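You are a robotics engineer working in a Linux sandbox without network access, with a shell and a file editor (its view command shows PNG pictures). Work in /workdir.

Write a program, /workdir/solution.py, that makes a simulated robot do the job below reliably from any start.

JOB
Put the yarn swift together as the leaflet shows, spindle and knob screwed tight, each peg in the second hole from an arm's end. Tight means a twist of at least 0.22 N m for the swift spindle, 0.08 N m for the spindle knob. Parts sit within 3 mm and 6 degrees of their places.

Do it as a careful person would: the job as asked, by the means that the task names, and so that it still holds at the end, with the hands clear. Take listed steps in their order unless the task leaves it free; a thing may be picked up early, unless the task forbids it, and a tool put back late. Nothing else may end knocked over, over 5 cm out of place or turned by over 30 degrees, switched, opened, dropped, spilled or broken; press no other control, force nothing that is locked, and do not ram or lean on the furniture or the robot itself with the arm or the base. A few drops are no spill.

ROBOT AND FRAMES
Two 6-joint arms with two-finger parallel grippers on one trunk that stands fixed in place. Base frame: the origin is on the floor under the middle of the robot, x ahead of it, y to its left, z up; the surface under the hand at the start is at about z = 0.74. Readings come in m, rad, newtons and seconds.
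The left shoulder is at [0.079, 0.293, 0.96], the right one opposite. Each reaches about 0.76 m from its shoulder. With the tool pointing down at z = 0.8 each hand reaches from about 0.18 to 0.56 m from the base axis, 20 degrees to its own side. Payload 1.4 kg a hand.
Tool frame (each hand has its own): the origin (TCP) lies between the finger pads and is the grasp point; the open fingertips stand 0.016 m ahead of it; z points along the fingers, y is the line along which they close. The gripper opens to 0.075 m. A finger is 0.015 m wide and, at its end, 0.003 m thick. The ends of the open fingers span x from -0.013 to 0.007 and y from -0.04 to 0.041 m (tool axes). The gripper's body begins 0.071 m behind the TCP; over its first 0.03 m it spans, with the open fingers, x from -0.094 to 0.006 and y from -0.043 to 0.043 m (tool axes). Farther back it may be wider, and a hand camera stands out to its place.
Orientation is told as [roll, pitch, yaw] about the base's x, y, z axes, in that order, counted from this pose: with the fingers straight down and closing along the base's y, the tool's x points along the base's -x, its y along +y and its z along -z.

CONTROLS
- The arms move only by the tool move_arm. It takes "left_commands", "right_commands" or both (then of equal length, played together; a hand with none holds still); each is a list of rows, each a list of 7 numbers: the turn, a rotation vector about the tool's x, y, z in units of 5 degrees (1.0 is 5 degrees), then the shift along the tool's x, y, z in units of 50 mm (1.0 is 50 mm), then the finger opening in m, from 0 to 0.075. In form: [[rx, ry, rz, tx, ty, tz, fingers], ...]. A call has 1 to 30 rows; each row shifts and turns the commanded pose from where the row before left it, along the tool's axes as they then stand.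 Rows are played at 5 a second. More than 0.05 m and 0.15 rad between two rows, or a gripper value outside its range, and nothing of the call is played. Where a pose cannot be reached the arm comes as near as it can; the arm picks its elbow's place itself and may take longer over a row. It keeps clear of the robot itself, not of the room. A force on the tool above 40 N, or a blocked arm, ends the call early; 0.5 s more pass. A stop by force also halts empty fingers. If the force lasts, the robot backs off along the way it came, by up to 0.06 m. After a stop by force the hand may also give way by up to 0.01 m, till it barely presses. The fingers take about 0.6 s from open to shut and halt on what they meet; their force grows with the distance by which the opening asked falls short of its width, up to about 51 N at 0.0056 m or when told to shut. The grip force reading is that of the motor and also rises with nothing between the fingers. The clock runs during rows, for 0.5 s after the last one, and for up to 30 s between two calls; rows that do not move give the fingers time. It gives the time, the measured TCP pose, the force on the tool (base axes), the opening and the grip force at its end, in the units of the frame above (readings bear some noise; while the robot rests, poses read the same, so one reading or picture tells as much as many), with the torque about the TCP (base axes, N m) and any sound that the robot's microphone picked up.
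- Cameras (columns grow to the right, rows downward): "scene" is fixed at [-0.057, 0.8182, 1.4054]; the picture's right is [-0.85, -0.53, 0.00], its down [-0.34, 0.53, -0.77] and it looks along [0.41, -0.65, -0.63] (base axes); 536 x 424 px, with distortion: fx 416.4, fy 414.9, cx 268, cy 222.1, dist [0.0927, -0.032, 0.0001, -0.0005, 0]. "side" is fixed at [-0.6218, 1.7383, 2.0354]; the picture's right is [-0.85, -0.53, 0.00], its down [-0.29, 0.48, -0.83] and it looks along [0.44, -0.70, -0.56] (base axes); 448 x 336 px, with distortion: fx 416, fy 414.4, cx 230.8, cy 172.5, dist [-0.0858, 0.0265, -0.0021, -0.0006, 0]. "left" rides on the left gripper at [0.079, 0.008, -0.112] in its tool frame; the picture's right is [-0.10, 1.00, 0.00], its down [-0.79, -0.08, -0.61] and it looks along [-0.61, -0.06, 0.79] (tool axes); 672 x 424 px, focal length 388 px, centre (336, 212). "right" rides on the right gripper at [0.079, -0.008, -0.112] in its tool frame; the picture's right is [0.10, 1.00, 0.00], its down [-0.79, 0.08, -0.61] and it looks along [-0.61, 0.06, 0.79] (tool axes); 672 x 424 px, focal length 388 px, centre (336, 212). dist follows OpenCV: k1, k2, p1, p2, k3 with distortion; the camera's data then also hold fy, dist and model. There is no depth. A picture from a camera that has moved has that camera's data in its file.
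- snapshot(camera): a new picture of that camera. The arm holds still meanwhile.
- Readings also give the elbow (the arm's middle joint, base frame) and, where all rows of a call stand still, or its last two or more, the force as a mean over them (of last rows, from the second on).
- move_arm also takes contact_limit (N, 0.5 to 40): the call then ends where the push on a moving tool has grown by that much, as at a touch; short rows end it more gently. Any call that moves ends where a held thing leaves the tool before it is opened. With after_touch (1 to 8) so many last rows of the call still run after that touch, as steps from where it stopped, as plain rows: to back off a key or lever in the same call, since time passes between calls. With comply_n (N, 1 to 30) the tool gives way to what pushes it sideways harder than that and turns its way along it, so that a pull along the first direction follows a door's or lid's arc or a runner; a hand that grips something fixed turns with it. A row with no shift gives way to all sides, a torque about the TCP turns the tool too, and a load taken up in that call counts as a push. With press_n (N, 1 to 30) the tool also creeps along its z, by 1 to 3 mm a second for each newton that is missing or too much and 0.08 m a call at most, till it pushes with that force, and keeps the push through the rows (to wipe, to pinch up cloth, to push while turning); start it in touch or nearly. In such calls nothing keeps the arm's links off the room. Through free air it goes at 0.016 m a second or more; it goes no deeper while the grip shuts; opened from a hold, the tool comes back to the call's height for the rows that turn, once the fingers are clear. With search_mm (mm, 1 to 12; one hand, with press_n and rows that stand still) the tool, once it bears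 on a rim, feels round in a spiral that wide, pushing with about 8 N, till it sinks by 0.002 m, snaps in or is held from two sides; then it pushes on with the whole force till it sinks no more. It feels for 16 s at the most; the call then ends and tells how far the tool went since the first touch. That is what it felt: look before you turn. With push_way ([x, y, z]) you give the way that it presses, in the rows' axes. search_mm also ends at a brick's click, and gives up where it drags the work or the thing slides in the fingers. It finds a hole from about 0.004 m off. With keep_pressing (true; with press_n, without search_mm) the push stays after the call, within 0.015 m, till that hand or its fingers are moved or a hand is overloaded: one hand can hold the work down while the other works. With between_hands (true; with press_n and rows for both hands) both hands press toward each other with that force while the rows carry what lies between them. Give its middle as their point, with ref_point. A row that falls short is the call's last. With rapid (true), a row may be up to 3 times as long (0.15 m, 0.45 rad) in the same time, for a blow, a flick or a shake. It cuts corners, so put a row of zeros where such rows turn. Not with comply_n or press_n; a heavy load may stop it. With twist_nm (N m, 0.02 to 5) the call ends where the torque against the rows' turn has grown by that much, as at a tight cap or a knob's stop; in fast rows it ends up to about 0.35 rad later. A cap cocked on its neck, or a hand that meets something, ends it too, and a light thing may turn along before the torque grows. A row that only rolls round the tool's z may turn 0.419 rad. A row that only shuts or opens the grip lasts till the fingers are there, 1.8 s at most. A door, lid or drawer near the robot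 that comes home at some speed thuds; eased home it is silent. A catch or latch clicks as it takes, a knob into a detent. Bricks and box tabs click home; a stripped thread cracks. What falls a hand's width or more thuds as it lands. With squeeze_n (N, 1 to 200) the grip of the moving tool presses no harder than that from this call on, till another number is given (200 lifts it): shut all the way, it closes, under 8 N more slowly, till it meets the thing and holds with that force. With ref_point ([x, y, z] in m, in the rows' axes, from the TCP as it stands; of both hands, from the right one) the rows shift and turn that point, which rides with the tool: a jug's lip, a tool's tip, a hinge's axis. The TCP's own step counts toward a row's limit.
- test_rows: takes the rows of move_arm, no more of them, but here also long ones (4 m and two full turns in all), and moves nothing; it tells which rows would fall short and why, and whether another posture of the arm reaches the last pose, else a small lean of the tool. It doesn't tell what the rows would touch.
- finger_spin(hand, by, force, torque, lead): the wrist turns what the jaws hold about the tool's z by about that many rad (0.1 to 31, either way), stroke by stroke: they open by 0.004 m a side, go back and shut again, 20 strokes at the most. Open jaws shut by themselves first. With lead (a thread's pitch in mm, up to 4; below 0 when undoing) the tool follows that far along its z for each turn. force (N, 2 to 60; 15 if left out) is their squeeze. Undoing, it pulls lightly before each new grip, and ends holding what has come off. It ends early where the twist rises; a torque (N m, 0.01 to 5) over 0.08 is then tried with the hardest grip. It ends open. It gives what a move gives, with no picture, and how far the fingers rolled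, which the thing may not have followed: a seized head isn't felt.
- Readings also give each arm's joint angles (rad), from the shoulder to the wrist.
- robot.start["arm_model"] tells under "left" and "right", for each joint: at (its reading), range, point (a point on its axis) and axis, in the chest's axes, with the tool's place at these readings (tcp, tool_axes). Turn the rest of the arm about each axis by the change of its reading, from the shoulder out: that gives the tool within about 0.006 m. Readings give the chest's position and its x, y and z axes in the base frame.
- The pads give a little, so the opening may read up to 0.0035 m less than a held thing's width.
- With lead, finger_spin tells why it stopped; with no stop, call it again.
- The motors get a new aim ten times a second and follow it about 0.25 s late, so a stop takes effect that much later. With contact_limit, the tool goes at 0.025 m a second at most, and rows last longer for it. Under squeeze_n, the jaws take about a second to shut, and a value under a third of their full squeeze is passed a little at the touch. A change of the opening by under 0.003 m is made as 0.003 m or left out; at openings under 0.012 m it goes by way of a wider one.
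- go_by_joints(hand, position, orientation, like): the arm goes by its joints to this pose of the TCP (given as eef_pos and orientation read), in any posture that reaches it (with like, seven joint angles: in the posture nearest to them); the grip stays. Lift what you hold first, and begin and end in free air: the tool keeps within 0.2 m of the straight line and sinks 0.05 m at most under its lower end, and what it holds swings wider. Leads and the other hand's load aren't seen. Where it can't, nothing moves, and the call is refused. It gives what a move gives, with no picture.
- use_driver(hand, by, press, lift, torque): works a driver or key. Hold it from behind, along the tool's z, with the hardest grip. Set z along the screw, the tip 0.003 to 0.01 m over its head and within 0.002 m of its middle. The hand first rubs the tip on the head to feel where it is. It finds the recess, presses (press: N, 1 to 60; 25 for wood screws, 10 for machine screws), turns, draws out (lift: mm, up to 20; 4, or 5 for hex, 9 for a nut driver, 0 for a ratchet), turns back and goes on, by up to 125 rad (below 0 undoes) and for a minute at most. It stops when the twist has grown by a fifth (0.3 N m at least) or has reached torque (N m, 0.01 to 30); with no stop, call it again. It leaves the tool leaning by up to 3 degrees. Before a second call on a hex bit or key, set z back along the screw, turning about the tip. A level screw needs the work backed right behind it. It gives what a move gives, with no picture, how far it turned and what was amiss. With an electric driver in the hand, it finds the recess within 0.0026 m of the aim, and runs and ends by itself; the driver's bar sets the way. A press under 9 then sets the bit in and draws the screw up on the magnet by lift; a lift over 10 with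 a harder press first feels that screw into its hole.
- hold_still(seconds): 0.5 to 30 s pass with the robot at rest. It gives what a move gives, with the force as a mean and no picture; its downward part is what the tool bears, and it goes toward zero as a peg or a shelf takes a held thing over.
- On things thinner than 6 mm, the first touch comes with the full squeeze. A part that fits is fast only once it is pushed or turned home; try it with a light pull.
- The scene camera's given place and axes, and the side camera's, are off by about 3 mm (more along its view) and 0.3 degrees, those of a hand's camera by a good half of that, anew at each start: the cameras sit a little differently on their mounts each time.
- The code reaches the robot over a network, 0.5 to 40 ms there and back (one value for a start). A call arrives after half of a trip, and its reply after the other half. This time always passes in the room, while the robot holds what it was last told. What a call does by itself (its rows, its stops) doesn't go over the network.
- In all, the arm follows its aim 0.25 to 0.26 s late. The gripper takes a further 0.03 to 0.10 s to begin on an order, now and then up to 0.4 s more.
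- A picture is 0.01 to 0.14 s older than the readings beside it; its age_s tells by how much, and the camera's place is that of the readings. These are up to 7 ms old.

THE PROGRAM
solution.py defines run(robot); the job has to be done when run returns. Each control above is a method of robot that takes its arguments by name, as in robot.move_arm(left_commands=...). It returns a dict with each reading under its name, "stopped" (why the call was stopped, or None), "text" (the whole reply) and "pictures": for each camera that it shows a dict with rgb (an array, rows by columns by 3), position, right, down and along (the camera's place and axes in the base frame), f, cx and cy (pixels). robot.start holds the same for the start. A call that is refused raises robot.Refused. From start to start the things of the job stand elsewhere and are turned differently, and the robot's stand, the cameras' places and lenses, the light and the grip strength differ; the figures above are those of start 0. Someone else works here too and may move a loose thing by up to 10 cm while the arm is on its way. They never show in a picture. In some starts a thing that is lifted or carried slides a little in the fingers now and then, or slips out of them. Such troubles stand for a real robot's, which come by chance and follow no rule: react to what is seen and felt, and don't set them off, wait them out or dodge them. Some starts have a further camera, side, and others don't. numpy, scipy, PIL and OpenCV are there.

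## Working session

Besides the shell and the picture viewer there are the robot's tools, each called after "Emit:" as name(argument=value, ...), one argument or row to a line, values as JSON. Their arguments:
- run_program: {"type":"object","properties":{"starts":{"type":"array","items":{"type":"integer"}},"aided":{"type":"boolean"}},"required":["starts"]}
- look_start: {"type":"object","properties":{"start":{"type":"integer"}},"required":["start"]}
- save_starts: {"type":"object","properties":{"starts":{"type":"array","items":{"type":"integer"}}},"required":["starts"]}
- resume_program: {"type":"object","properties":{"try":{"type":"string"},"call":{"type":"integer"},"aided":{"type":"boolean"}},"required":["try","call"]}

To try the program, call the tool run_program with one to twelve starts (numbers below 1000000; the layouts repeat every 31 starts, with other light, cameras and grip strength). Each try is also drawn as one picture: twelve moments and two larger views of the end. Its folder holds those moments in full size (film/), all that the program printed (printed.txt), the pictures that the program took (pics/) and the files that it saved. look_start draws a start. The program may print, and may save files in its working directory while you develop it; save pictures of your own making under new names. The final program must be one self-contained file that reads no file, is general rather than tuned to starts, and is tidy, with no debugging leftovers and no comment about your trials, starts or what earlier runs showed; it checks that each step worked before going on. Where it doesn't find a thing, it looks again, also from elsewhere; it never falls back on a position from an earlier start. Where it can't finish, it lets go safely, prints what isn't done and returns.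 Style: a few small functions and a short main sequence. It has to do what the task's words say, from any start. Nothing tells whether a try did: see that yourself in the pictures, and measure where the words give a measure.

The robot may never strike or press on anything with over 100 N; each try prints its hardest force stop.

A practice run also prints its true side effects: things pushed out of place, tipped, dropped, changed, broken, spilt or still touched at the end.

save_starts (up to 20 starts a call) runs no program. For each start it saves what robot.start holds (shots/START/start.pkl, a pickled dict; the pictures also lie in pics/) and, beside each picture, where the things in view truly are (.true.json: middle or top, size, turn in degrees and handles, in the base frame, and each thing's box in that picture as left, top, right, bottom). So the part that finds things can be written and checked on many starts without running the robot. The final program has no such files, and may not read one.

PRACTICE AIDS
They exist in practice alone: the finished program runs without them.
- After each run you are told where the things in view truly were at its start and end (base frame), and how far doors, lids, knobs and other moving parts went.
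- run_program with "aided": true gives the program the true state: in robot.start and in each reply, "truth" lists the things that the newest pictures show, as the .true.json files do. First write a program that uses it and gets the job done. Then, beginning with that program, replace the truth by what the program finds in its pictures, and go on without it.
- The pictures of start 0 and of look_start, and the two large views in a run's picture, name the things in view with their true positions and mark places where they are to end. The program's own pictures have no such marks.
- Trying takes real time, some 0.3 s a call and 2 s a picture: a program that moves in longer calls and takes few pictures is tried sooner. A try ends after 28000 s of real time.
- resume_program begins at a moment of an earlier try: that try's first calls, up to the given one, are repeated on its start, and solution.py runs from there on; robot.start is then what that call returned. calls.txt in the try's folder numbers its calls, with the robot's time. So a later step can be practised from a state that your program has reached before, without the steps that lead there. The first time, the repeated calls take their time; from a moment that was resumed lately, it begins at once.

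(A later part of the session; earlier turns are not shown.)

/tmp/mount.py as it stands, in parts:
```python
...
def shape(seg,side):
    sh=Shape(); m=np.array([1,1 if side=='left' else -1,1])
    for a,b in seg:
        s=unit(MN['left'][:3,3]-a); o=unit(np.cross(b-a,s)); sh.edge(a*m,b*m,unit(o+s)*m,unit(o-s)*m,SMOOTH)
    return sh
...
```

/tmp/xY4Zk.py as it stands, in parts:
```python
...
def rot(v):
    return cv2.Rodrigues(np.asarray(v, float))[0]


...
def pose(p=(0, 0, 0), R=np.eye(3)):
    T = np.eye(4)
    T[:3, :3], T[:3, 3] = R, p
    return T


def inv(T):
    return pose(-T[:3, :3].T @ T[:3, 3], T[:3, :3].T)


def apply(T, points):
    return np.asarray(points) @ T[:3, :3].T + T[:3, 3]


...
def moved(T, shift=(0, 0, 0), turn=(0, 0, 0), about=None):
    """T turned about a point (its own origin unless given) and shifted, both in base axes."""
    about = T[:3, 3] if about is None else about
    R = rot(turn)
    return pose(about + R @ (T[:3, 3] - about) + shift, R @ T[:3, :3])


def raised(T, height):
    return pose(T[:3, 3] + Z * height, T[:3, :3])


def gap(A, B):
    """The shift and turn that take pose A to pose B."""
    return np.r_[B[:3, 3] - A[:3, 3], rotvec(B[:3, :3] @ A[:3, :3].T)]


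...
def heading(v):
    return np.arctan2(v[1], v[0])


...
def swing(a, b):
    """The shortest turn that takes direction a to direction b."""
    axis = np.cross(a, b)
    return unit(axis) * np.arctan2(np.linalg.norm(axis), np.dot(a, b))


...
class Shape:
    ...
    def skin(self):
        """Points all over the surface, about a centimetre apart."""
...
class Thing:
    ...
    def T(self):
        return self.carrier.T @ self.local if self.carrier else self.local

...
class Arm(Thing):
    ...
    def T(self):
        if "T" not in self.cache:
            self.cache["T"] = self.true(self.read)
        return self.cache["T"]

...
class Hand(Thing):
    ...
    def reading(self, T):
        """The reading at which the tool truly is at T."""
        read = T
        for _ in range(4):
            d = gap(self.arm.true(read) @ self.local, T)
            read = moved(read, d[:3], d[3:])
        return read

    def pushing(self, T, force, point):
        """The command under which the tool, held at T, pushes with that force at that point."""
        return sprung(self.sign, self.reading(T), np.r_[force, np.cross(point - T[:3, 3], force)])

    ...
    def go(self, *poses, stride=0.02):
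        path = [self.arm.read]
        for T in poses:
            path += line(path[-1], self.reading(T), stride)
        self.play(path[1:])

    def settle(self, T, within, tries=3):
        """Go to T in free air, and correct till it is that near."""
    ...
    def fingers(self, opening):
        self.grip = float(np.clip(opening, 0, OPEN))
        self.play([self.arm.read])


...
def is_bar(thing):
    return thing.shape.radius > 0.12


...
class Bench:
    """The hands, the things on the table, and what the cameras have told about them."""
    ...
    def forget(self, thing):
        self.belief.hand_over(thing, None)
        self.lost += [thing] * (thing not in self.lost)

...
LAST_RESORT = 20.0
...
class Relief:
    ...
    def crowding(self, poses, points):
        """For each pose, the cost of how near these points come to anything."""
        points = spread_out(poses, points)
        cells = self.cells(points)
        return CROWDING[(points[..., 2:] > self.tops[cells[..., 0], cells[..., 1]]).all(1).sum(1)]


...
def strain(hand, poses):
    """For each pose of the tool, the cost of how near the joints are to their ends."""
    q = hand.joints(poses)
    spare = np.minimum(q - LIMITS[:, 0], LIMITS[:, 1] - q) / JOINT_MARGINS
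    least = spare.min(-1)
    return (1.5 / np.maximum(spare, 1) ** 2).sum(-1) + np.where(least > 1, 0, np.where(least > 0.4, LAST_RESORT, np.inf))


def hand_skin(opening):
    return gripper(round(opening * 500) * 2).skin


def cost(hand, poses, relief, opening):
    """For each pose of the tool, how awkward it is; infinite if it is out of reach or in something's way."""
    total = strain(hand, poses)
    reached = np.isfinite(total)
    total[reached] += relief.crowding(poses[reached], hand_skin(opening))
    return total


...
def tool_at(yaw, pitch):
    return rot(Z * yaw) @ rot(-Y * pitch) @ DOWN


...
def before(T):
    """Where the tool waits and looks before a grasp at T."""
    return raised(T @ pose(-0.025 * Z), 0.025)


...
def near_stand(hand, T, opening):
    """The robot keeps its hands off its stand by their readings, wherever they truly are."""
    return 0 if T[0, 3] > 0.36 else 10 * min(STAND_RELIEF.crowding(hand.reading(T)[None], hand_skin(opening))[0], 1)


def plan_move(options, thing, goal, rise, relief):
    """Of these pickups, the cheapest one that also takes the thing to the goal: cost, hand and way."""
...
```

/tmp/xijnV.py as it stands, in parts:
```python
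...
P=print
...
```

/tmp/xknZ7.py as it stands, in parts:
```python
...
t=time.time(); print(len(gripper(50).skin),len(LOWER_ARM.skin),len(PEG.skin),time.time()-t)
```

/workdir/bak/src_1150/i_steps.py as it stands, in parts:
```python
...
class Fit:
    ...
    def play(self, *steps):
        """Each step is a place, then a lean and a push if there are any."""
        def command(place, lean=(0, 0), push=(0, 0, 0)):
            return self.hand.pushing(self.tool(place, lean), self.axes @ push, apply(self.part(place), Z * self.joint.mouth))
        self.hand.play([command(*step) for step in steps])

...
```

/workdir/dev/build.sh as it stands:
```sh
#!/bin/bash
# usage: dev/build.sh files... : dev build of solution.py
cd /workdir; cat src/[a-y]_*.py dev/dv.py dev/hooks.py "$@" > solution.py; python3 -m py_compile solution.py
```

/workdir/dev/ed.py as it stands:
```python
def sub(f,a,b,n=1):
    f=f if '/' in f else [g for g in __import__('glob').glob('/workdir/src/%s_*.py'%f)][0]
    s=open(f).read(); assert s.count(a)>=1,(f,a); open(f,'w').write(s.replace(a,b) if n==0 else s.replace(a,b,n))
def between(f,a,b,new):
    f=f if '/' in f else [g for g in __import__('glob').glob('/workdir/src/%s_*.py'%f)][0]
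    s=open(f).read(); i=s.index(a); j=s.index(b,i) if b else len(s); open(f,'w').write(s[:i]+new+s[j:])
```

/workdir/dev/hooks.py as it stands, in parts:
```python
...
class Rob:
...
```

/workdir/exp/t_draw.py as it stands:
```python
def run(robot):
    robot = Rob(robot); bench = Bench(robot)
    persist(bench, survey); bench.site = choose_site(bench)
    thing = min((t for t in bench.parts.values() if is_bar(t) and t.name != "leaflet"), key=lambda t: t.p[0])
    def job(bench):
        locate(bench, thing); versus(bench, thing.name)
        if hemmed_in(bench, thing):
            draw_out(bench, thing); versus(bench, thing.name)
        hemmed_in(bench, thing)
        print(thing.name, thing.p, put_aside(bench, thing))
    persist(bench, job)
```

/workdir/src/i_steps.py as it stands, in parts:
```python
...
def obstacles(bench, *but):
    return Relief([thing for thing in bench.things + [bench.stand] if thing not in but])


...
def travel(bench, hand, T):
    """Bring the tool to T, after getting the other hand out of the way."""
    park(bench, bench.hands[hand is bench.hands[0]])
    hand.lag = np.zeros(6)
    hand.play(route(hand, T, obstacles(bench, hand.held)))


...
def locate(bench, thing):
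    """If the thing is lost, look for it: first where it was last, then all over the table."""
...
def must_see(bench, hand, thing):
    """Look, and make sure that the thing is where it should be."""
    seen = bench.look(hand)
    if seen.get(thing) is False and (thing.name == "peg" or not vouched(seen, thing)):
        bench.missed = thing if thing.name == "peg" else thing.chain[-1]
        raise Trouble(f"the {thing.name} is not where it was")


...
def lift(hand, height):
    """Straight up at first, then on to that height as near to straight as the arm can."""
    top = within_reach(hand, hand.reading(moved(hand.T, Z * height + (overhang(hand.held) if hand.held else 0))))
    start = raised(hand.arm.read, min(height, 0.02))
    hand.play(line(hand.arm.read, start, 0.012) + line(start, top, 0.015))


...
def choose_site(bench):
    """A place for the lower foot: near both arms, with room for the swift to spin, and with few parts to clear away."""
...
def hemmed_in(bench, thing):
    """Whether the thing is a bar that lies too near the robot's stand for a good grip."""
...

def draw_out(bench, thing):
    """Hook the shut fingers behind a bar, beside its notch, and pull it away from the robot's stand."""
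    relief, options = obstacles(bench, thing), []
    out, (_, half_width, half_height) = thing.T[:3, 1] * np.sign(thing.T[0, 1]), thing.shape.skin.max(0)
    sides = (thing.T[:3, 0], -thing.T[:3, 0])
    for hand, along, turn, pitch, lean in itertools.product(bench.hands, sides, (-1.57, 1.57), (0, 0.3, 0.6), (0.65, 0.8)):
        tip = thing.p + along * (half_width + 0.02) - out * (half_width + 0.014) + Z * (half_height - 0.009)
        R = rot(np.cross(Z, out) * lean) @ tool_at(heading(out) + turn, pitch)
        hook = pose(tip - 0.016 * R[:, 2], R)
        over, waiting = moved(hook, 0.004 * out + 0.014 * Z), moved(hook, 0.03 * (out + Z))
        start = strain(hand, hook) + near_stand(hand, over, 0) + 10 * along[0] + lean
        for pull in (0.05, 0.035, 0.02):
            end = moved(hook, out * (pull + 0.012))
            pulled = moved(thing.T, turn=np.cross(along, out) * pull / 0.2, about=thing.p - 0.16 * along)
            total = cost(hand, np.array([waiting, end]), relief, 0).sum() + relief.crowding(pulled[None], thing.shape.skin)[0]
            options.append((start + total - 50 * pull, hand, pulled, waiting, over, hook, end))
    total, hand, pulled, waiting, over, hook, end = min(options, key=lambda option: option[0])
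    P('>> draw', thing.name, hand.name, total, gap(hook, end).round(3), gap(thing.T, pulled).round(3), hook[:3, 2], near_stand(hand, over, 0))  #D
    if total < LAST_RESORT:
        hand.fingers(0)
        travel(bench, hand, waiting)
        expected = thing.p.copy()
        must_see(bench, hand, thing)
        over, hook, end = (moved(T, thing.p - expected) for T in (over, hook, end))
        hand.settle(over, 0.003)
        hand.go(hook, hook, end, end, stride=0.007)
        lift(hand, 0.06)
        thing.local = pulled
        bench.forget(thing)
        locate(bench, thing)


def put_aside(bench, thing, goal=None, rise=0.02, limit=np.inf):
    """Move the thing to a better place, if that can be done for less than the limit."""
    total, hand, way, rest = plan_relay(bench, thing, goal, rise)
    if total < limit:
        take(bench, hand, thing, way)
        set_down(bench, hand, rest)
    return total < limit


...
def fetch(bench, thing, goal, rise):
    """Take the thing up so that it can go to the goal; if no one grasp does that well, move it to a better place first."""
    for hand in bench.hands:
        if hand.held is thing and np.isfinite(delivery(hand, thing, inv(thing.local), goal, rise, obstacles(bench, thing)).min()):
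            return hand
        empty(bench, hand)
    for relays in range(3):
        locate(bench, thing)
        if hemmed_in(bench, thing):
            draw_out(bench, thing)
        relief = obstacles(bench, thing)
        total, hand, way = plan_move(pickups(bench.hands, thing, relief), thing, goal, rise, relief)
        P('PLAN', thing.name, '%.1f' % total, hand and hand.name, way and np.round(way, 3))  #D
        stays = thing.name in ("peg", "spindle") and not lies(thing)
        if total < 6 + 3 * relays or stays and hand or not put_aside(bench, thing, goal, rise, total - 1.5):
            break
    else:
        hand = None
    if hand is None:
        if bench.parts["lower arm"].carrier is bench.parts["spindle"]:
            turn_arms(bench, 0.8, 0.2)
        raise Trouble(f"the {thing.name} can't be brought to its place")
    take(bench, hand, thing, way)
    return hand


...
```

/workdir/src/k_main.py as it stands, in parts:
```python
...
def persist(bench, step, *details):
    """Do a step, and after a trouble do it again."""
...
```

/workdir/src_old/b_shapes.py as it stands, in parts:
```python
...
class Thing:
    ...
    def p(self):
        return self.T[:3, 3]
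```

```bash
cd /workdir; cp src/i_steps.py bak/i_steps_hook.py; PYTHONPATH=dev python3 - <<'E'
from ed import *
between('i','def draw_out(','def put_aside(','''def draw_out(bench, thing):
    """Press the shut fingers on a bar, beside its notch, and slide it away from the robot's stand."""
    relief, options = obstacles(bench, thing), []
    out, (_, half_width, half_height) = thing.T[:3, 1] * np.sign(thing.T[0, 1]), thing.shape.skin.max(0)
    sides = (thing.T[:3, 0], -thing.T[:3, 0])
    for hand, along, turn, pitch, pull in itertools.product(bench.hands, sides, (-1.57, 1.57), (0, 0.3), (0.05, 0.035, 0.02)):
        R = rot(np.cross(Z, out) * 0.65) @ tool_at(heading(out) + turn, pitch)
        touch = pose(thing.p + along * (half_width + 0.018) + Z * half_height - 0.016 * R[:, 2], R)
        pulled = moved(thing.T, turn=np.cross(along, out) * pull / 0.2, about=thing.p - 0.16 * along)
        total = cost(hand, np.array([before(touch), moved(touch, out * pull)]), relief, 0).sum() + near_stand(hand, touch, 0)
        total += relief.crowding(pulled[None], thing.shape.skin)[0] + 10 * along[0] - 50 * pull
        options.append((total, hand, inv(thing.T) @ touch, pull, pulled))
    total, hand, hold, pull, pulled = min(options, key=lambda option: option[0])
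    P('>> draw', thing.name, hand.name, total, pull, gap(thing.T, pulled).round(3))  #D
    if total < LAST_RESORT:
        hand.fingers(0)
        travel(bench, hand, before(thing.T @ hold))
        must_see(bench, hand, thing)
        touch = thing.T @ hold
        hand.settle(raised(touch, 0.01), 0.003)
        stroke = [(0, 0), (0, 3), (0, 6), *[(way, 9) for way in np.linspace(0, pull + 0.005, 8)], (pull + 0.005, 9), (pull, 3)]
        hand.play([hand.pushing(moved(touch, out * way), press * (0.5 * out * (way > 0) - Z), touch[:3, 3] + out * way) for way, press in stroke])
        lift(hand, 0.06)
        thing.local = pulled
        bench.forget(thing)
        locate(bench, thing)


''')
E
sed -i 's/^    persist(bench, job)/    with contextlib.suppress(Trouble): persist(bench, job)/' exp/t_draw.py; dev/build.sh exp/t_draw.py; grep -n -A14 "def sprung" src/d_kin.py
```

```text
47:def sprung(sign, T, wrench):
48-    """The joints are springs: this is the command under which the tool, held at T, exerts that force and torque."""
49-    q = inverse(sign, T)
50-    held = forward(sign, q)[0]
51-    slopes = np.array([gap(held, forward(sign, q + step)[0]) / 1e-5 for step in 1e-5 * np.eye(6)])
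52-    return forward(sign, q + slopes @ wrench / STIFFNESS)[0] @ inv(held) @ T
53-
54-
55-def slack(q):
56-    """How far the joints are from their nearest end, in rad."""
57-    return np.minimum(q - LIMITS[:, 0], LIMITS[:, 1] - q).min(-1)
58-
59-
60-def clamped(sign, T):
61-    """T, or the pose next to it at which no joint is beyond its end."""
```

Emit:
run_program(
  starts=[25,56,8,20],
)

```text
start 25: the program ran to its end; ended at 330 s after 125 calls; force stops 0; side effects: none; picture: runs/031_start25/film.png
truly, at the start (base frame, m): lower swift foot middle [0.202, 0.008, 0.752], turned -83.0 degrees; upper swift foot middle [0.523, 0.368, 0.752], turned 76.0 degrees; bearing ring middle [0.398, 0.149, 0.745], turned -106.0 degrees; swift arm middle [0.294, 0.328, 0.748], turned -87.0 degrees; swift arm middle [0.327, -0.143, 0.748], turned -88.0 degrees; yarn peg middle [0.485, -0.206, 0.805], turned -121.0 degrees; yarn peg middle [0.533, -0.235, 0.805], turned -121.0 degrees; yarn peg middle [0.457, -0.253, 0.805], turned -121.0 degrees; yarn peg middle [0.505, -0.282, 0.805], turned -121.0 degrees; swift spindle middle [0.653, -0.253, 0.758], turned 64.0 degrees; spindle knob middle [0.464, 0.044, 0.751], turned 56.0 degrees; red t-shirt middle [0.395, -0.77, 0.742], its own corners (two of the hem, then the upper outer ends) [[0.177, -0.637, 0.742], [0.204, -0.937, 0.743], [0.516, -0.99, 0.743], [0.475, -0.531, 0.743]], the middle of its top edge [0.574, -0.754, 0.742], 100% lying open; peg block middle [0.517, -0.207, 0.755], turned -121.0 degrees
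truly, at the end (base frame, m): lower swift foot middle [0.199, 0.008, 0.752], turned -83.0 degrees; upper swift foot middle [0.523, 0.368, 0.752], turned 76.0 degrees; bearing ring middle [0.398, 0.149, 0.745], turned -106.0 degrees; swift arm middle [0.294, 0.328, 0.748], turned -87.0 degrees; swift arm middle [0.327, -0.143, 0.748], turned -88.0 degrees; yarn peg middle [0.485, -0.206, 0.805], turned -121.0 degrees; yarn peg middle [0.533, -0.235, 0.805], turned -121.0 degrees; yarn peg middle [0.457, -0.253, 0.805], turned -121.0 degrees; yarn peg middle [0.505, -0.282, 0.805], turned -121.0 degrees; swift spindle middle [0.653, -0.253, 0.758], turned 64.0 degrees; spindle knob middle [0.464, 0.044, 0.751], turned 56.0 degrees; peg block middle [0.517, -0.207, 0.755], turned -121.0 degrees
the right arm was stopped: it fell short; trying again
the right arm was stopped: it fell short; trying again
the left arm was stopped: it fell short; trying again
the right arm was stopped: it fell short; trying again
the right arm was stopped: it fell short; trying again
the right arm was stopped: it fell short; trying again
the right arm was stopped: it fell short; trying again

start 56: the program ran to its end; ended at 386 s after 150 calls; force stops 0; side effects: none; picture: runs/031_start56/film.png
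truly, at the start (base frame, m): lower swift foot middle [0.202, 0.008, 0.752], turned -83.0 degrees; upper swift foot middle [0.523, 0.368, 0.752], turned 76.0 degrees; bearing ring middle [0.398, 0.149, 0.745], turned -106.0 degrees; swift arm middle [0.294, 0.328, 0.748], turned -87.0 degrees; swift arm middle [0.327, -0.143, 0.748], turned -88.0 degrees; yarn peg middle [0.485, -0.206, 0.805], turned -121.0 degrees; yarn peg middle [0.533, -0.235, 0.805], turned -121.0 degrees; yarn peg middle [0.457, -0.253, 0.805], turned -121.0 degrees; yarn peg middle [0.505, -0.282, 0.805], turned -121.0 degrees; swift spindle middle [0.653, -0.253, 0.758], turned 64.0 degrees; spindle knob middle [0.464, 0.044, 0.751], turned 56.0 degrees; red t-shirt middle [0.395, -0.77, 0.742], its own corners (two of the hem, then the upper outer ends) [[0.177, -0.637, 0.742], [0.204, -0.937, 0.743], [0.516, -0.99, 0.743], [0.475, -0.531, 0.743]], the middle of its top edge [0.574, -0.754, 0.742], 100% lying open; leaflet middle [0.713, 0.147, 0.873], turned -94.0 degrees; peg block middle [0.517, -0.207, 0.755], turned -121.0 degrees
truly, at the end (base frame, m): lower swift foot middle [0.2, 0.008, 0.752], turned -84.0 degrees; upper swift foot middle [0.523, 0.368, 0.752], turned 76.0 degrees; bearing ring middle [0.398, 0.149, 0.745], turned -106.0 degrees; swift arm middle [0.294, 0.328, 0.748], turned -87.0 degrees; swift arm middle [0.327, -0.143, 0.748], turned -88.0 degrees; yarn peg middle [0.485, -0.206, 0.805], turned -121.0 degrees; yarn peg middle [0.533, -0.235, 0.805], turned -121.0 degrees; yarn peg middle [0.457, -0.253, 0.805], turned -121.0 degrees; yarn peg middle [0.505, -0.282, 0.805], turned -121.0 degrees; swift spindle middle [0.653, -0.253, 0.758], turned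 64.0 degrees; spindle knob middle [0.464, 0.044, 0.751], turned 56.0 degrees; red t-shirt middle [0.395, -0.77, 0.742], its own corners (two of the hem, then the upper outer ends) [[0.177, -0.637, 0.742], [0.204, -0.937, 0.743], [0.516, -0.99, 0.743], [0.475, -0.531, 0.743]], the middle of its top edge [0.574, -0.754, 0.742], 100% lying open; leaflet middle [0.713, 0.147, 0.873], turned -94.0 degrees
the right arm was stopped: it fell short; trying again
the right arm was stopped: it fell short; trying again
the right arm was stopped: it fell short; trying again
the left arm was stopped: it fell short; trying again
the right arm was stopped: it fell short; trying again
the right arm was stopped: it fell short; trying again
lower foot [0.2  0.02 0.75] False

start 8: the program ran to its end; ended at 78 s after 37 calls; force stops 0; side effects: none; picture: runs/031_start8/film.png
truly, at the start (base frame, m): lower swift foot middle [0.512, 0.233, 0.752], turned -94.0 degrees; upper swift foot middle [0.335, 0.402, 0.752], turned -83.0 degrees; bearing ring middle [0.348, 0.219, 0.745], turned 173.0 degrees; swift arm middle [0.203, 0.201, 0.748], turned 88.0 degrees; swift arm middle [0.307, -0.054, 0.748], turned -102.0 degrees; yarn peg middle [0.47, -0.195, 0.805], turned -87.0 degrees; yarn peg middle [0.525, -0.192, 0.805], turned -87.0 degrees; yarn peg middle [0.472, -0.25, 0.805], turned -87.0 degrees; yarn peg middle [0.528, -0.247, 0.805], turned -87.0 degrees; swift spindle middle [0.522, -0.122, 0.795], turned -87.0 degrees; spindle knob middle [0.445, -0.035, 0.751], turned -26.0 degrees; red t-shirt middle [0.395, -0.719, 0.742], its own corners (two of the hem, then the upper outer ends) [[0.178, -0.587, 0.742], [0.204, -0.887, 0.743],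 [0.516, -0.94, 0.743], [0.476, -0.481, 0.743]], the middle of its top edge [0.575, -0.704, 0.742], 100% lying open; peg block middle [0.497, -0.179, 0.755], turned -87.0 degrees
truly, at the end (base frame, m): lower swift foot middle [0.512, 0.233, 0.752], turned -94.0 degrees; upper swift foot middle [0.335, 0.402, 0.752], turned -83.0 degrees; bearing ring middle [0.348, 0.219, 0.745], turned 173.0 degrees; swift arm middle [0.521, 0.441, 0.748], turned -129.0 degrees; swift arm middle [0.307, -0.054, 0.748], turned -102.0 degrees; yarn peg middle [0.47, -0.195, 0.805], turned -87.0 degrees; yarn peg middle [0.525, -0.192, 0.805], turned -87.0 degrees; yarn peg middle [0.472, -0.25, 0.805], turned -87.0 degrees; yarn peg middle [0.528, -0.247, 0.805], turned -87.0 degrees; swift spindle middle [0.522, -0.122, 0.795], turned -87.0 degrees; spindle knob middle [0.445, -0.035, 0.751], turned -26.0 degrees; red t-shirt middle [0.395, -0.719, 0.742], its own corners (two of the hem, then the upper outer ends) [[0.178, -0.587, 0.742], [0.204, -0.887, 0.743], [0.516, -0.94, 0.743], [0.476, -0.481, 0.743]], the middle of its top edge [0.575, -0.704, 0.742], 100% lying open; leaflet middle [0.712, 0.104, 0.873], turned -87.0 degrees
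lower arm [0.24 0.2  0.75] True

start 20: the program ran to its end; ended at 96 s after 39 calls; force stops 0; side effects: none; picture: runs/031_start20/film.png
truly, at the start (base frame, m): lower swift foot middle [0.411, 0.145, 0.752], turned 1.0 degrees; upper swift foot middle [0.398, 0.37, 0.752], turned -119.0 degrees; bearing ring middle [0.517, 0.048, 0.745], turned 65.0 degrees; swift arm middle [0.204, 0.327, 0.748], turned -89.0 degrees; swift arm middle [0.27, -0.144, 0.748], turned -96.0 degrees; yarn peg middle [0.388, -0.17, 0.805], turned -78.0 degrees; yarn peg middle [0.442, -0.158, 0.805], turned -78.0 degrees; yarn peg middle [0.399, -0.224, 0.805], turned -78.0 degrees; yarn peg middle [0.454, -0.212, 0.805], turned -78.0 degrees; swift spindle middle [0.542, -0.066, 0.756], turned -95.0 degrees; spindle knob middle [0.368, 0.075, 0.751], turned -165.0 degrees; peg block middle [0.412, -0.149, 0.755], turned -78.0 degrees; red t-shirt middle [0.395, -0.72, 0.742], its own corners (two of the hem, then the upper outer ends) [[0.177, -0.587, 0.742], [0.204, -0.887, 0.743], [0.516, -0.94, 0.743], [0.475, -0.481, 0.743]], the middle of its top edge [0.574, -0.704, 0.742], 100% lying open; leaflet middle [0.702, 0.089, 0.873], turned -87.0 degrees
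truly, at the end (base frame, m): lower swift foot middle [0.411, 0.145, 0.752], turned 1.0 degrees; upper swift foot middle [0.398, 0.37, 0.752], turned -119.0 degrees; bearing ring middle [0.517, 0.048, 0.745], turned 65.0 degrees; swift arm middle [0.376, 0.562, 0.748], turned -177.0 degrees; swift arm middle [0.27, -0.144, 0.748], turned -96.0 degrees; yarn peg middle [0.388, -0.17, 0.805], turned -78.0 degrees; yarn peg middle [0.442, -0.158, 0.805], turned -78.0 degrees; yarn peg middle [0.399, -0.224, 0.805], turned -78.0 degrees; yarn peg middle [0.454, -0.212, 0.805], turned -78.0 degrees; swift spindle middle [0.542, -0.066, 0.756], turned -95.0 degrees; spindle knob middle [0.368, 0.075, 0.751], turned -165.0 degrees; red t-shirt middle [0.395, -0.72, 0.742], its own corners (two of the hem, then the upper outer ends) [[0.177, -0.587, 0.742], [0.204, -0.887, 0.743], [0.516, -0.94, 0.743], [0.475, -0.481, 0.743]], the middle of its top edge [0.574, -0.704, 0.742], 100% lying open
lower arm [0.25 0.33 0.75] True
```

```bash
cd /workdir; grep -A12 -m3 ">> draw" runs/031_start25/log.txt | cut -c1-330 | head -42; grep -A8 -m1 ">> draw" runs/031_start20/log.txt | cut -c1-250
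```

```text
>> draw lower foot left -2.599701124088149 0.035 [ 0.03  0.   -0.   -0.   -0.   -0.17]
   #15 47.6s l 1r  [0.2694, 0.3494, 0.95] F [0.3, -0.2, 1.1] M [0.02, 0.01, -0.03] g 0.0000 43 
   #16 52.1s l 19r  [0.2277, 0.0611, 0.8298] F [0.1, 1.0, -0.1] M [0.0, 0.02, 0.01] g 0.0000 42 
 look 7 left Lfoot(-12,-8,-6|0.3) Uarm(-1,-1,1|0.5)
   #18 53.5s l 3r  [0.2016, 0.0407, 0.7886] F [0.5, -0.2, -0.1] M [0.05, -0.01, 0.0] g 0.0000 42 
   #19 56.7s l 13r  [0.2499, 0.0485, 0.7644] F [0.3, -0.4, -1.2] M [-0.05, -0.06, -0.03] g 0.0000 42 
   #20 58.2s l 5r  [0.2481, 0.0504, 0.8212] F [0.5, 0.2, -0.8] M [0.03, 0.01, -0.04] g 0.0000 42 
   #21 61.6s l 12r  [0.2816, 0.0756, 0.9162] F [-1.4, 0.4, -0.6] M [0.03, -0.05, 0.05] g 0.0749 0 
 look 8 left Uarm(3,-2,1|0.4) block(-0,-1,2|0.2)
   #23 64.5s l 5r  [0.3014, 0.0275, 0.9183] F [-0.9, 0.7, 0.2] M [-0.02, -0.01, 0.0] g 0.0749 0 
 look 9 left Uarm block(-1,-1,-0|0.2) peg(-1,-1,0|0.3) peg peg. peg.
   found lower foot [0.2, 0.01, 0.752] 
>> hemmed lower foot [0.2  0.01 0.75] 12.169960827314023
--
>> draw lower foot left -2.870175858747133 0.05 [ 0.04 -0.   -0.   -0.   -0.   -0.25]
   #33 86.1s l 1r  [0.1667, 0.5746, 0.9574] F [-0.2, 0.3, 0.4] M [0.0, 0.01, -0.04] g 0.0000 38 
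   #34 91.8s r 23r  [0.1667, -0.5746, 0.9473] F [0.3, 0.9, -0.3] M [0.0, 0.01, 0.04] g 0.0710 0 
   #35 97.1s l 22r  [0.2168, 0.0501, 0.8218] F [-0.1, -0.3, -0.2] M [0.02, 0.0, 0.03] g 0.0000 38 
 look 11 left Lfoot(-1,1,-0|0.2) Uarm(1,0,1|0.3)
   #37 98.2s l 2r  [0.1982, 0.0417, 0.7878] F [0.7, -0.3, 0.4] M [0.03, -0.02, 0.0] g 0.0000 38 
   #38 101.4s l 13r  [0.2598, 0.0526, 0.7651] F [2.0, -0.9, -0.5] M [0.0, -0.02, -0.02] g 0.0000 38 
   #39 103.0s l 5r  [0.2562, 0.055, 0.8235] F [0.2, 0.8, 0.3] M [0.05, -0.01, 0.0] g 0.0000 38 
   #40 105.5s l 8r  [0.2714, 0.0859, 0.9145] F [0.8, 0.0, -0.9] M [0.0, 0.01, 0.01] g 0.0749 0 
 look 12 left Uarm block peg peg knob peg.
   #42 108.4s l 5r  [0.303, 0.0254, 0.9172] F [-0.5, 0.8, -0.3] M [-0.03, 0.0, -0.01] g 0.0749 0 
 look 13 left Uarm block peg peg peg peg.
   found lower foot [0.198, 0.01, 0.752] 
--
>> draw lower foot left -2.875382463295633 0.05 [ 0.04 -0.    0.    0.    0.   -0.25]
   #51 130.5s l 1r  [0.1642, 0.5795, 0.957] F [0.1, 0.5, -0.2] M [-0.02, -0.01, 0.01] g 0.0000 40 
   #52 136.3s r 23r  [0.1662, -0.5747, 0.9474] F [0.3, 0.8, -1.4] M [-0.03, -0.02, 0.02] g 0.0710 0 
   #53 142.2s l 23r  [0.214, 0.0524, 0.8235] F [0.3, 0.6, 0.7] M [0.05, -0.01, 0.02] g 0.0000 39 
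 look 15 left Lfoot Uarm
   #55 143.4s l 3r  [0.1993, 0.0424, 0.7869] F [0.5, 0.3, 0.2] M [0.02, -0.01, 0.01] g 0.0000 39 
   #56 146.6s l 13r  [0.2609, 0.0505, 0.7624] F [2.6, -0.9, -0.9] M [0.06, 0.0, -0.01] g 0.0000 39 
   #57 148.1s l 5r  [0.2597, 0.053, 0.8163] F [-0.6, 0.3, -1.3] M [-0.02, -0.02, -0.03] g 0.0000 39 
   #58 151.4s l 12r  [0.2938, 0.073, 0.9148] F [-0.7, -0.1, 0.3] M [-0.02, 0.02, 0.02] g 0.0749 0 
 look 16 left Uarm block peg.
   found lower foot [0.199, 0.01, 0.752] 
>> hemmed lower foot [0.2  0.01 0.75] 16.200775672452895
PLAN relay lower foot 17.5 ('left', array([ 0.  ,  0.  ,  0.07,  0.04, -0.18]), array([0.42, 0.42]))
>> draw lower arm left -2.3269456130928012 0.05 [ 0.04 -0.   -0.   -0.   -0.   -0.25]
   #16 59.2s l 1r  [0.179, 0.345, 0.938] F [0.1, -0.4, 0.0] M [0.0, 0.04, 0.01] g 0.0000 45 
   #17 64.0s l 19r  [0.2249, 0.364, 0.8082] F [-1.3, -1.0, 0.8] M [0.02, -0.01, -0.01] g 0.0000 44 
 look 7 left Larm(-2,1,1|0.3)
   #19 65.2s l 2r  [0.2125, 0.3699, 0.7723] F [0.7, -0.1, -0.3] M [-0.02, -0.02, -0.01] g 0.0000 44 
   #20 65.9s l 1r  [0.2067, 0.3671, 0.7712] F [-0.9, 0.3, 0.5] M [0.0, -0.03, -0.02] g 0.0000 44 
   #21 69.3s l 14r  [0.2622, 0.3695, 0.7636] F [1.6, 0.6, 6.0] M [0.02, 0.08, -0.02] g 0.0000 44 
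   #22 70.9s l 5r  [0.2596, 0.3674, 0.821] F [-0.2, 0.8, -0.8] M [-0.02, -0.01, 0.0] g 0.0000 45 
   #23 74.0s l 11r  [0.2148, 0.3097, 0.9351] F [1.7, 0.5, 1.2] M [0.02, -0.02, 0.02] g 0.0749 0 
```

```bash
cd /workdir; PYTHONPATH=dev python3 - <<'E'
from ed import *
between('i','def draw_out(','def put_aside(','''def hooks(hand, thing, out):
    """Ways to hook the shut fingers behind a bar, beside its notch: cost, pose of the tool, and which end that pulls out."""
    _, half_width, half_height = thing.shape.skin.max(0)
    for offset, behind, turn, pitch, lean in itertools.product(
            (-0.11, -0.042, 0.042, 0.11), (0.014, 0.009), (-1.57, 1.57), (0, 0.3), (0.65, 0.8)):
        R = rot(np.cross(Z, out) * lean) @ tool_at(heading(out) + turn, pitch)
        tip = apply(thing.T, [offset, 0, half_height - 0.009]) - out * (half_width + behind)
        hook = pose(tip - 0.016 * R[:, 2], R)
        points = apply(hand.reading(moved(hook, 0.004 * out + 0.014 * Z)), hand_skin(0))
        overlap = np.max(0.176 - points[np.abs(points[:, 2] - 0.825) < 0.03, 0], initial=0)
        yield strain(hand, hook) + 400 * overlap + 15 * abs(offset) - 100 * behind + lean, hook, offset


def draw_out(bench, thing):
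    """Pull a bar away from the robot's stand. It swings about its far end."""
    relief, out, options = obstacles(bench, thing), thing.T[:3, 1] * np.sign(thing.T[0, 1]), []
    for hand in bench.hands:
        for (value, hook, offset), pull in itertools.product(hooks(hand, thing, out), (0.05, 0.035, 0.02)):
            pivot = thing.p - thing.T[:3, 0] * np.sign(offset) * thing.shape.radius
            pulled = moved(thing.T, turn=swing(hook[:3, 3] - pivot, hook[:3, 3] + out * pull - pivot) * Z, about=pivot)
            poses = np.array([moved(hook, 0.03 * (out + Z)), moved(hook, out * (pull + 0.012))])
            total = value + cost(hand, poses, relief, 0).sum() + relief.crowding(pulled[None], thing.shape.skin)[0]
            options.append((total - 50 * pull, hand, pulled, inv(thing.T) @ hook, *poses))
    total, hand, pulled, hold, waiting, end = min(options, key=lambda option: option[0])
    P('>> draw', thing.name, hand.name, total, hold[:3, 2:].T.round(3), gap(thing.T, pulled).round(3))  #D
    if total < LAST_RESORT:
        hand.fingers(0)
        travel(bench, hand, waiting)
        must_see(bench, hand, thing)
        hook = thing.T @ hold
        with contextlib.suppress(Trouble):
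            hand.settle(moved(hook, 0.004 * out + 0.014 * Z), 0.003)
        with contextlib.suppress(Trouble):
            hand.go(hook, hook, stride=0.007)
        hand.go(end, end, stride=0.007)
        lift(hand, 0.06)
        thing.local = pulled
        bench.forget(thing)
        locate(bench, thing)


def free_up(bench, thing):
    for _ in range(3):
        locate(bench, thing)
        if hemmed_in(bench, thing):
            draw_out(bench, thing)


''')
sub('i','''        locate(bench, thing)
        if hemmed_in(bench, thing):
            draw_out(bench, thing)
        relief = obstacles(bench, thing)
        total, hand, way = plan_move(''','''        free_up(bench, thing)
        relief = obstacles(bench, thing)
        total, hand, way = plan_move(''')
sub('i','''            if hemmed_in(bench, thing):
                draw_out(bench, thing)
            if not put_aside''','''            free_up(bench, thing)
            if not put_aside''')
sub('i','''def free_up(bench, thing):
    for _ in range(3):
        locate(bench, thing)
        if hemmed_in(bench, thing):
            draw_out(bench, thing)
''','''def free_up(bench, thing):
    """Find the thing, and get it out from beside the robot's stand if need be."""
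    locate(bench, thing)
    for _ in range(3):
        if not hemmed_in(bench, thing) or not draw_out(bench, thing):
            return
''')
sub('i','''        bench.forget(thing)
        locate(bench, thing)


def free_up''','''        bench.forget(thing)
        locate(bench, thing)
    return total < LAST_RESORT


def free_up''')
E
cat > exp/t_draw.py <<'E'
def run(robot):
    robot = Rob(robot); bench = Bench(robot)
    persist(bench, survey); bench.site = choose_site(bench)
    thing = min((t for t in bench.parts.values() if is_bar(t) and t.name != "leaflet"), key=lambda t: t.p[0])
    def job(bench):
        free_up(bench, thing)
        print(thing.name, thing.p, put_aside(bench, thing))
    with contextlib.suppress(Trouble): persist(bench, job)
E
dev/build.sh exp/t_draw.py; grep -n "radius" src/b_shapes.py
```

```text
10:    def __init__(self, margin=0.0007, radius=0.0):
13:        self.radius, self.margin = radius, margin
26:        self.radius = max(self.radius, np.linalg.norm(corners, axis=1).max())
58:        """A turned body: (radius, z) from its foot to its top. Its wide part may have flutes that deep."""
80:    def hole(self, x, y, z, radius, up):
81:        ring = [np.array([x + radius * np.cos(a), y + radius * np.sin(a), z]) for a in np.linspace(0, 2 * np.pi, 17)]
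97:    for x, radius in holes:
98:        shape.hole(x, 0, floor if notch_up and x == 0 else h, radius, 1)
162:    shape, mirror = Shape(radius=1.0), np.array([1, sign, 1])
```

Emit:
run_program(
  starts=[25,56,87,180,8,20],
)

```text
start 25: the program ran to its end; ended at 114 s after 43 calls; force stops 0; side effects: none; picture: runs/032_start25/film.png
truly, at the start (base frame, m): lower swift foot middle [0.202, 0.008, 0.752], turned -83.0 degrees; upper swift foot middle [0.523, 0.368, 0.752], turned 76.0 degrees; bearing ring middle [0.398, 0.149, 0.745], turned -106.0 degrees; swift arm middle [0.294, 0.328, 0.748], turned -87.0 degrees; swift arm middle [0.327, -0.143, 0.748], turned -88.0 degrees; yarn peg middle [0.485, -0.206, 0.805], turned -121.0 degrees; yarn peg middle [0.533, -0.235, 0.805], turned -121.0 degrees; yarn peg middle [0.457, -0.253, 0.805], turned -121.0 degrees; yarn peg middle [0.505, -0.282, 0.805], turned -121.0 degrees; swift spindle middle [0.653, -0.253, 0.758], turned 64.0 degrees; spindle knob middle [0.464, 0.044, 0.751], turned 56.0 degrees; red t-shirt middle [0.395, -0.77, 0.742], its own corners (two of the hem, then the upper outer ends) [[0.177, -0.637, 0.742], [0.204, -0.937, 0.743], [0.516, -0.99, 0.743], [0.475, -0.531, 0.743]], the middle of its top edge [0.574, -0.754, 0.742], 100% lying open; peg block middle [0.517, -0.207, 0.755], turned -121.0 degrees
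truly, at the end (base frame, m): lower swift foot middle [0.441, 0.411, 0.752], turned 70.0 degrees; upper swift foot middle [0.523, 0.368, 0.752], turned 76.0 degrees; bearing ring middle [0.398, 0.149, 0.745], turned -106.0 degrees; swift arm middle [0.294, 0.328, 0.748], turned -87.0 degrees; swift arm middle [0.327, -0.143, 0.748], turned -88.0 degrees; yarn peg middle [0.485, -0.206, 0.805], turned -121.0 degrees; yarn peg middle [0.533, -0.235, 0.805], turned -121.0 degrees; yarn peg middle [0.457, -0.253, 0.805], turned -121.0 degrees; yarn peg middle [0.505, -0.282, 0.805], turned -121.0 degrees; swift spindle middle [0.653, -0.253, 0.758], turned 64.0 degrees; spindle knob middle [0.464, 0.044, 0.751], turned 56.0 degrees; red t-shirt middle [0.395, -0.77, 0.742], its own corners (two of the hem, then the upper outer ends) [[0.177, -0.637, 0.742], [0.204, -0.937, 0.743], [0.516, -0.99, 0.743], [0.475, -0.531, 0.743]], the middle of its top edge [0.574, -0.754, 0.742], 100% lying open; leaflet middle [0.713, 0.147, 0.873], turned -94.0 degrees
lower foot [0.23 0.01 0.75] True

start 56: the program ran to its end; ended at 126 s after 45 calls; force stops 0; side effects: none; picture: runs/032_start56/film.png
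truly, at the start (base frame, m): lower swift foot middle [0.202, 0.008, 0.752], turned -83.0 degrees; upper swift foot middle [0.523, 0.368, 0.752], turned 76.0 degrees; bearing ring middle [0.398, 0.149, 0.745], turned -106.0 degrees; swift arm middle [0.294, 0.328, 0.748], turned -87.0 degrees; swift arm middle [0.327, -0.143, 0.748], turned -88.0 degrees; yarn peg middle [0.485, -0.206, 0.805], turned -121.0 degrees; yarn peg middle [0.533, -0.235, 0.805], turned -121.0 degrees; yarn peg middle [0.457, -0.253, 0.805], turned -121.0 degrees; yarn peg middle [0.505, -0.282, 0.805], turned -121.0 degrees; swift spindle middle [0.653, -0.253, 0.758], turned 64.0 degrees; spindle knob middle [0.464, 0.044, 0.751], turned 56.0 degrees; red t-shirt middle [0.395, -0.77, 0.742], its own corners (two of the hem, then the upper outer ends) [[0.177, -0.637, 0.742], [0.204, -0.937, 0.743], [0.516, -0.99, 0.743], [0.475, -0.531, 0.743]], the middle of its top edge [0.574, -0.754, 0.742], 100% lying open; leaflet middle [0.713, 0.147, 0.873], turned -94.0 degrees; peg block middle [0.517, -0.207, 0.755], turned -121.0 degrees
truly, at the end (base frame, m): lower swift foot middle [0.4, -0.034, 0.752], turned -83.0 degrees; upper swift foot middle [0.523, 0.368, 0.752], turned 76.0 degrees; bearing ring middle [0.398, 0.149, 0.745], turned -106.0 degrees; swift arm middle [0.294, 0.328, 0.748], turned -87.0 degrees; swift arm middle [0.327, -0.143, 0.748], turned -88.0 degrees; yarn peg middle [0.485, -0.206, 0.805], turned -121.0 degrees; yarn peg middle [0.533, -0.235, 0.805], turned -121.0 degrees; yarn peg middle [0.457, -0.253, 0.805], turned -121.0 degrees; yarn peg middle [0.505, -0.282, 0.805], turned -121.0 degrees; swift spindle middle [0.653, -0.253, 0.758], turned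 64.0 degrees; spindle knob middle [0.464, 0.044, 0.751], turned 56.0 degrees; peg block middle [0.517, -0.207, 0.755], turned -121.0 degrees; leaflet middle [0.713, 0.147, 0.873], turned -94.0 degrees
lower foot [0.23 0.02 0.75] True

start 87: the program ran to its end; ended at 220 s after 68 calls; force stops 0; side effects: none; picture: runs/032_start87/film.png
truly, at the start (base frame, m): lower swift foot middle [0.202, 0.008, 0.752], turned -83.0 degrees; upper swift foot middle [0.523, 0.368, 0.752], turned 76.0 degrees; bearing ring middle [0.398, 0.149, 0.745], turned -106.0 degrees; swift arm middle [0.294, 0.328, 0.748], turned -87.0 degrees; swift arm middle [0.327, -0.143, 0.748], turned -88.0 degrees; yarn peg middle [0.485, -0.206, 0.805], turned -121.0 degrees; yarn peg middle [0.533, -0.235, 0.805], turned -121.0 degrees; yarn peg middle [0.457, -0.253, 0.805], turned -121.0 degrees; yarn peg middle [0.505, -0.282, 0.805], turned -121.0 degrees; swift spindle middle [0.653, -0.253, 0.758], turned 64.0 degrees; spindle knob middle [0.464, 0.044, 0.751], turned 56.0 degrees; peg block middle [0.517, -0.207, 0.755], turned -121.0 degrees
truly, at the end (base frame, m): lower swift foot middle [0.432, 0.419, 0.752], turned 60.0 degrees; upper swift foot middle [0.523, 0.368, 0.752], turned 76.0 degrees; bearing ring middle [0.398, 0.149, 0.745], turned -106.0 degrees; swift arm middle [0.294, 0.328, 0.748], turned -87.0 degrees; swift arm middle [0.327, -0.143, 0.748], turned -88.0 degrees; yarn peg middle [0.485, -0.206, 0.805], turned -121.0 degrees; yarn peg middle [0.533, -0.235, 0.805], turned -121.0 degrees; yarn peg middle [0.457, -0.253, 0.805], turned -121.0 degrees; yarn peg middle [0.505, -0.282, 0.805], turned -121.0 degrees; swift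 spindle middle [0.653, -0.253, 0.758], turned 64.0 degrees; spindle knob middle [0.464, 0.044, 0.751], turned 56.0 degrees; red t-shirt middle [0.395, -0.77, 0.742], its own corners (two of the hem, then the upper outer ends) [[0.177, -0.637, 0.742], [0.204, -0.937, 0.743], [0.516, -0.99, 0.743], [0.475, -0.531, 0.743]], the middle of its top edge [0.574, -0.754, 0.742], 100% lying open; leaflet middle [0.713, 0.147, 0.873], turned -94.0 degrees
lower foot [0.23 0.01 0.75] True

start 180: the program ran to its end; ended at 169 s after 54 calls; force stops 0; side effects: none; picture: runs/032_start180/film.png
truly, at the start (base frame, m): lower swift foot middle [0.202, 0.008, 0.752], turned -83.0 degrees; upper swift foot middle [0.523, 0.368, 0.752], turned 76.0 degrees; bearing ring middle [0.398, 0.149, 0.745], turned -106.0 degrees; swift arm middle [0.294, 0.328, 0.748], turned -87.0 degrees; swift arm middle [0.327, -0.143, 0.748], turned -88.0 degrees; yarn peg middle [0.485, -0.206, 0.805], turned -121.0 degrees; yarn peg middle [0.533, -0.235, 0.805], turned -121.0 degrees; yarn peg middle [0.457, -0.253, 0.805], turned -121.0 degrees; yarn peg middle [0.505, -0.282, 0.805], turned -121.0 degrees; swift spindle middle [0.653, -0.253, 0.758], turned 64.0 degrees; spindle knob middle [0.464, 0.044, 0.751], turned 56.0 degrees; peg block middle [0.517, -0.207, 0.755], turned -121.0 degrees
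truly, at the end (base frame, m): lower swift foot middle [0.397, -0.036, 0.752], turned -83.0 degrees; upper swift foot middle [0.523, 0.368, 0.752], turned 76.0 degrees; bearing ring middle [0.398, 0.149, 0.745], turned -106.0 degrees; swift arm middle [0.294, 0.328, 0.748], turned -87.0 degrees; swift arm middle [0.327, -0.143, 0.748], turned -88.0 degrees; yarn peg middle [0.485, -0.206, 0.805], turned -121.0 degrees; yarn peg middle [0.533, -0.235, 0.805], turned -121.0 degrees; yarn peg middle [0.457, -0.253, 0.805], turned -121.0 degrees; yarn peg middle [0.505, -0.282, 0.805], turned -121.0 degrees; swift spindle middle [0.653, -0.253, 0.758], turned 64.0 degrees; spindle knob middle [0.464, 0.044, 0.751], turned 56.0 degrees; peg block middle [0.517, -0.207, 0.755], turned -121.0 degrees; red t-shirt middle [0.395, -0.77, 0.742], its own corners (two of the hem, then the upper outer ends) [[0.177, -0.637, 0.742], [0.204, -0.937, 0.743], [0.516, -0.99, 0.743], [0.475, -0.531, 0.743]], the middle of its top edge [0.574, -0.754, 0.742], 100% lying open; leaflet middle [0.713, 0.147, 0.873], turned -94.0 degrees
lower foot [0.22 0.01 0.75] True

start 8: the program ran to its end; ended at 83 s after 38 calls; force stops 0; side effects: none; picture: runs/032_start8/film.png
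truly, at the start (base frame, m): lower swift foot middle [0.512, 0.233, 0.752], turned -94.0 degrees; upper swift foot middle [0.335, 0.402, 0.752], turned -83.0 degrees; bearing ring middle [0.348, 0.219, 0.745], turned 173.0 degrees; swift arm middle [0.203, 0.201, 0.748], turned 88.0 degrees; swift arm middle [0.307, -0.054, 0.748], turned -102.0 degrees; yarn peg middle [0.47, -0.195, 0.805], turned -87.0 degrees; yarn peg middle [0.525, -0.192, 0.805], turned -87.0 degrees; yarn peg middle [0.472, -0.25, 0.805], turned -87.0 degrees; yarn peg middle [0.528, -0.247, 0.805], turned -87.0 degrees; swift spindle middle [0.522, -0.122, 0.795], turned -87.0 degrees; spindle knob middle [0.445, -0.035, 0.751], turned -26.0 degrees; red t-shirt middle [0.395, -0.719, 0.742], its own corners (two of the hem, then the upper outer ends) [[0.178, -0.587, 0.742], [0.204, -0.887, 0.743], [0.516, -0.94, 0.743], [0.476, -0.481, 0.743]], the middle of its top edge [0.575, -0.704, 0.742], 100% lying open; peg block middle [0.497, -0.179, 0.755], turned -87.0 degrees
truly, at the end (base frame, m): lower swift foot middle [0.512, 0.233, 0.752], turned -94.0 degrees; upper swift foot middle [0.335, 0.402, 0.752], turned -83.0 degrees; bearing ring middle [0.348, 0.219, 0.745], turned 173.0 degrees; swift arm middle [0.522, 0.442, 0.748], turned -129.0 degrees; swift arm middle [0.307, -0.054, 0.748], turned -102.0 degrees; yarn peg middle [0.47, -0.195, 0.805], turned -87.0 degrees; yarn peg middle [0.525, -0.192, 0.805], turned -87.0 degrees; yarn peg middle [0.472, -0.25, 0.805], turned -87.0 degrees; yarn peg middle [0.528, -0.247, 0.805], turned -87.0 degrees; swift spindle middle [0.522, -0.122, 0.795], turned -87.0 degrees; spindle knob middle [0.445, -0.035, 0.751], turned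 -26.0 degrees; red t-shirt middle [0.395, -0.719, 0.742], its own corners (two of the hem, then the upper outer ends) [[0.178, -0.587, 0.742], [0.204, -0.887, 0.743], [0.516, -0.94, 0.743], [0.476, -0.481, 0.743]], the middle of its top edge [0.575, -0.704, 0.742], 100% lying open; leaflet middle [0.712, 0.104, 0.873], turned -87.0 degrees
lower arm [0.25 0.2  0.75] True

start 20: the program ran to its end; ended at 106 s after 42 calls; force stops 0; side effects: none; picture: runs/032_start20/film.png
truly, at the start (base frame, m): lower swift foot middle [0.411, 0.145, 0.752], turned 1.0 degrees; upper swift foot middle [0.398, 0.37, 0.752], turned -119.0 degrees; bearing ring middle [0.517, 0.048, 0.745], turned 65.0 degrees; swift arm middle [0.204, 0.327, 0.748], turned -89.0 degrees; swift arm middle [0.27, -0.144, 0.748], turned -96.0 degrees; yarn peg middle [0.388, -0.17, 0.805], turned -78.0 degrees; yarn peg middle [0.442, -0.158, 0.805], turned -78.0 degrees; yarn peg middle [0.399, -0.224, 0.805], turned -78.0 degrees; yarn peg middle [0.454, -0.212, 0.805], turned -78.0 degrees; swift spindle middle [0.542, -0.066, 0.756], turned -95.0 degrees; spindle knob middle [0.368, 0.075, 0.751], turned -165.0 degrees; peg block middle [0.412, -0.149, 0.755], turned -78.0 degrees; red t-shirt middle [0.395, -0.72, 0.742], its own corners (two of the hem, then the upper outer ends) [[0.177, -0.587, 0.742], [0.204, -0.887, 0.743], [0.516, -0.94, 0.743], [0.475, -0.481, 0.743]], the middle of its top edge [0.574, -0.704, 0.742], 100% lying open; leaflet middle [0.702, 0.089, 0.873], turned -87.0 degrees
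truly, at the end (base frame, m): lower swift foot middle [0.411, 0.145, 0.752], turned 1.0 degrees; upper swift foot middle [0.398, 0.37, 0.752], turned -119.0 degrees; bearing ring middle [0.517, 0.048, 0.745], turned 65.0 degrees; swift arm middle [0.375, 0.56, 0.748], turned -177.0 degrees; swift arm middle [0.27, -0.144, 0.748], turned -96.0 degrees; yarn peg middle [0.388, -0.17, 0.805], turned -78.0 degrees; yarn peg middle [0.442, -0.158, 0.805], turned -78.0 degrees; yarn peg middle [0.399, -0.224, 0.805], turned -78.0 degrees; yarn peg middle [0.454, -0.212, 0.805], turned -78.0 degrees; swift spindle middle [0.542, -0.066, 0.756], turned -95.0 degrees; spindle knob middle [0.368, 0.075, 0.751], turned -165.0 degrees; red t-shirt middle [0.395, -0.72, 0.742], its own corners (two of the hem, then the upper outer ends) [[0.177, -0.587, 0.742], [0.204, -0.887, 0.743], [0.516, -0.94, 0.743], [0.475, -0.481, 0.743]], the middle of its top edge [0.574, -0.704, 0.742], 100% lying open
lower arm [0.24 0.33 0.75] True
```

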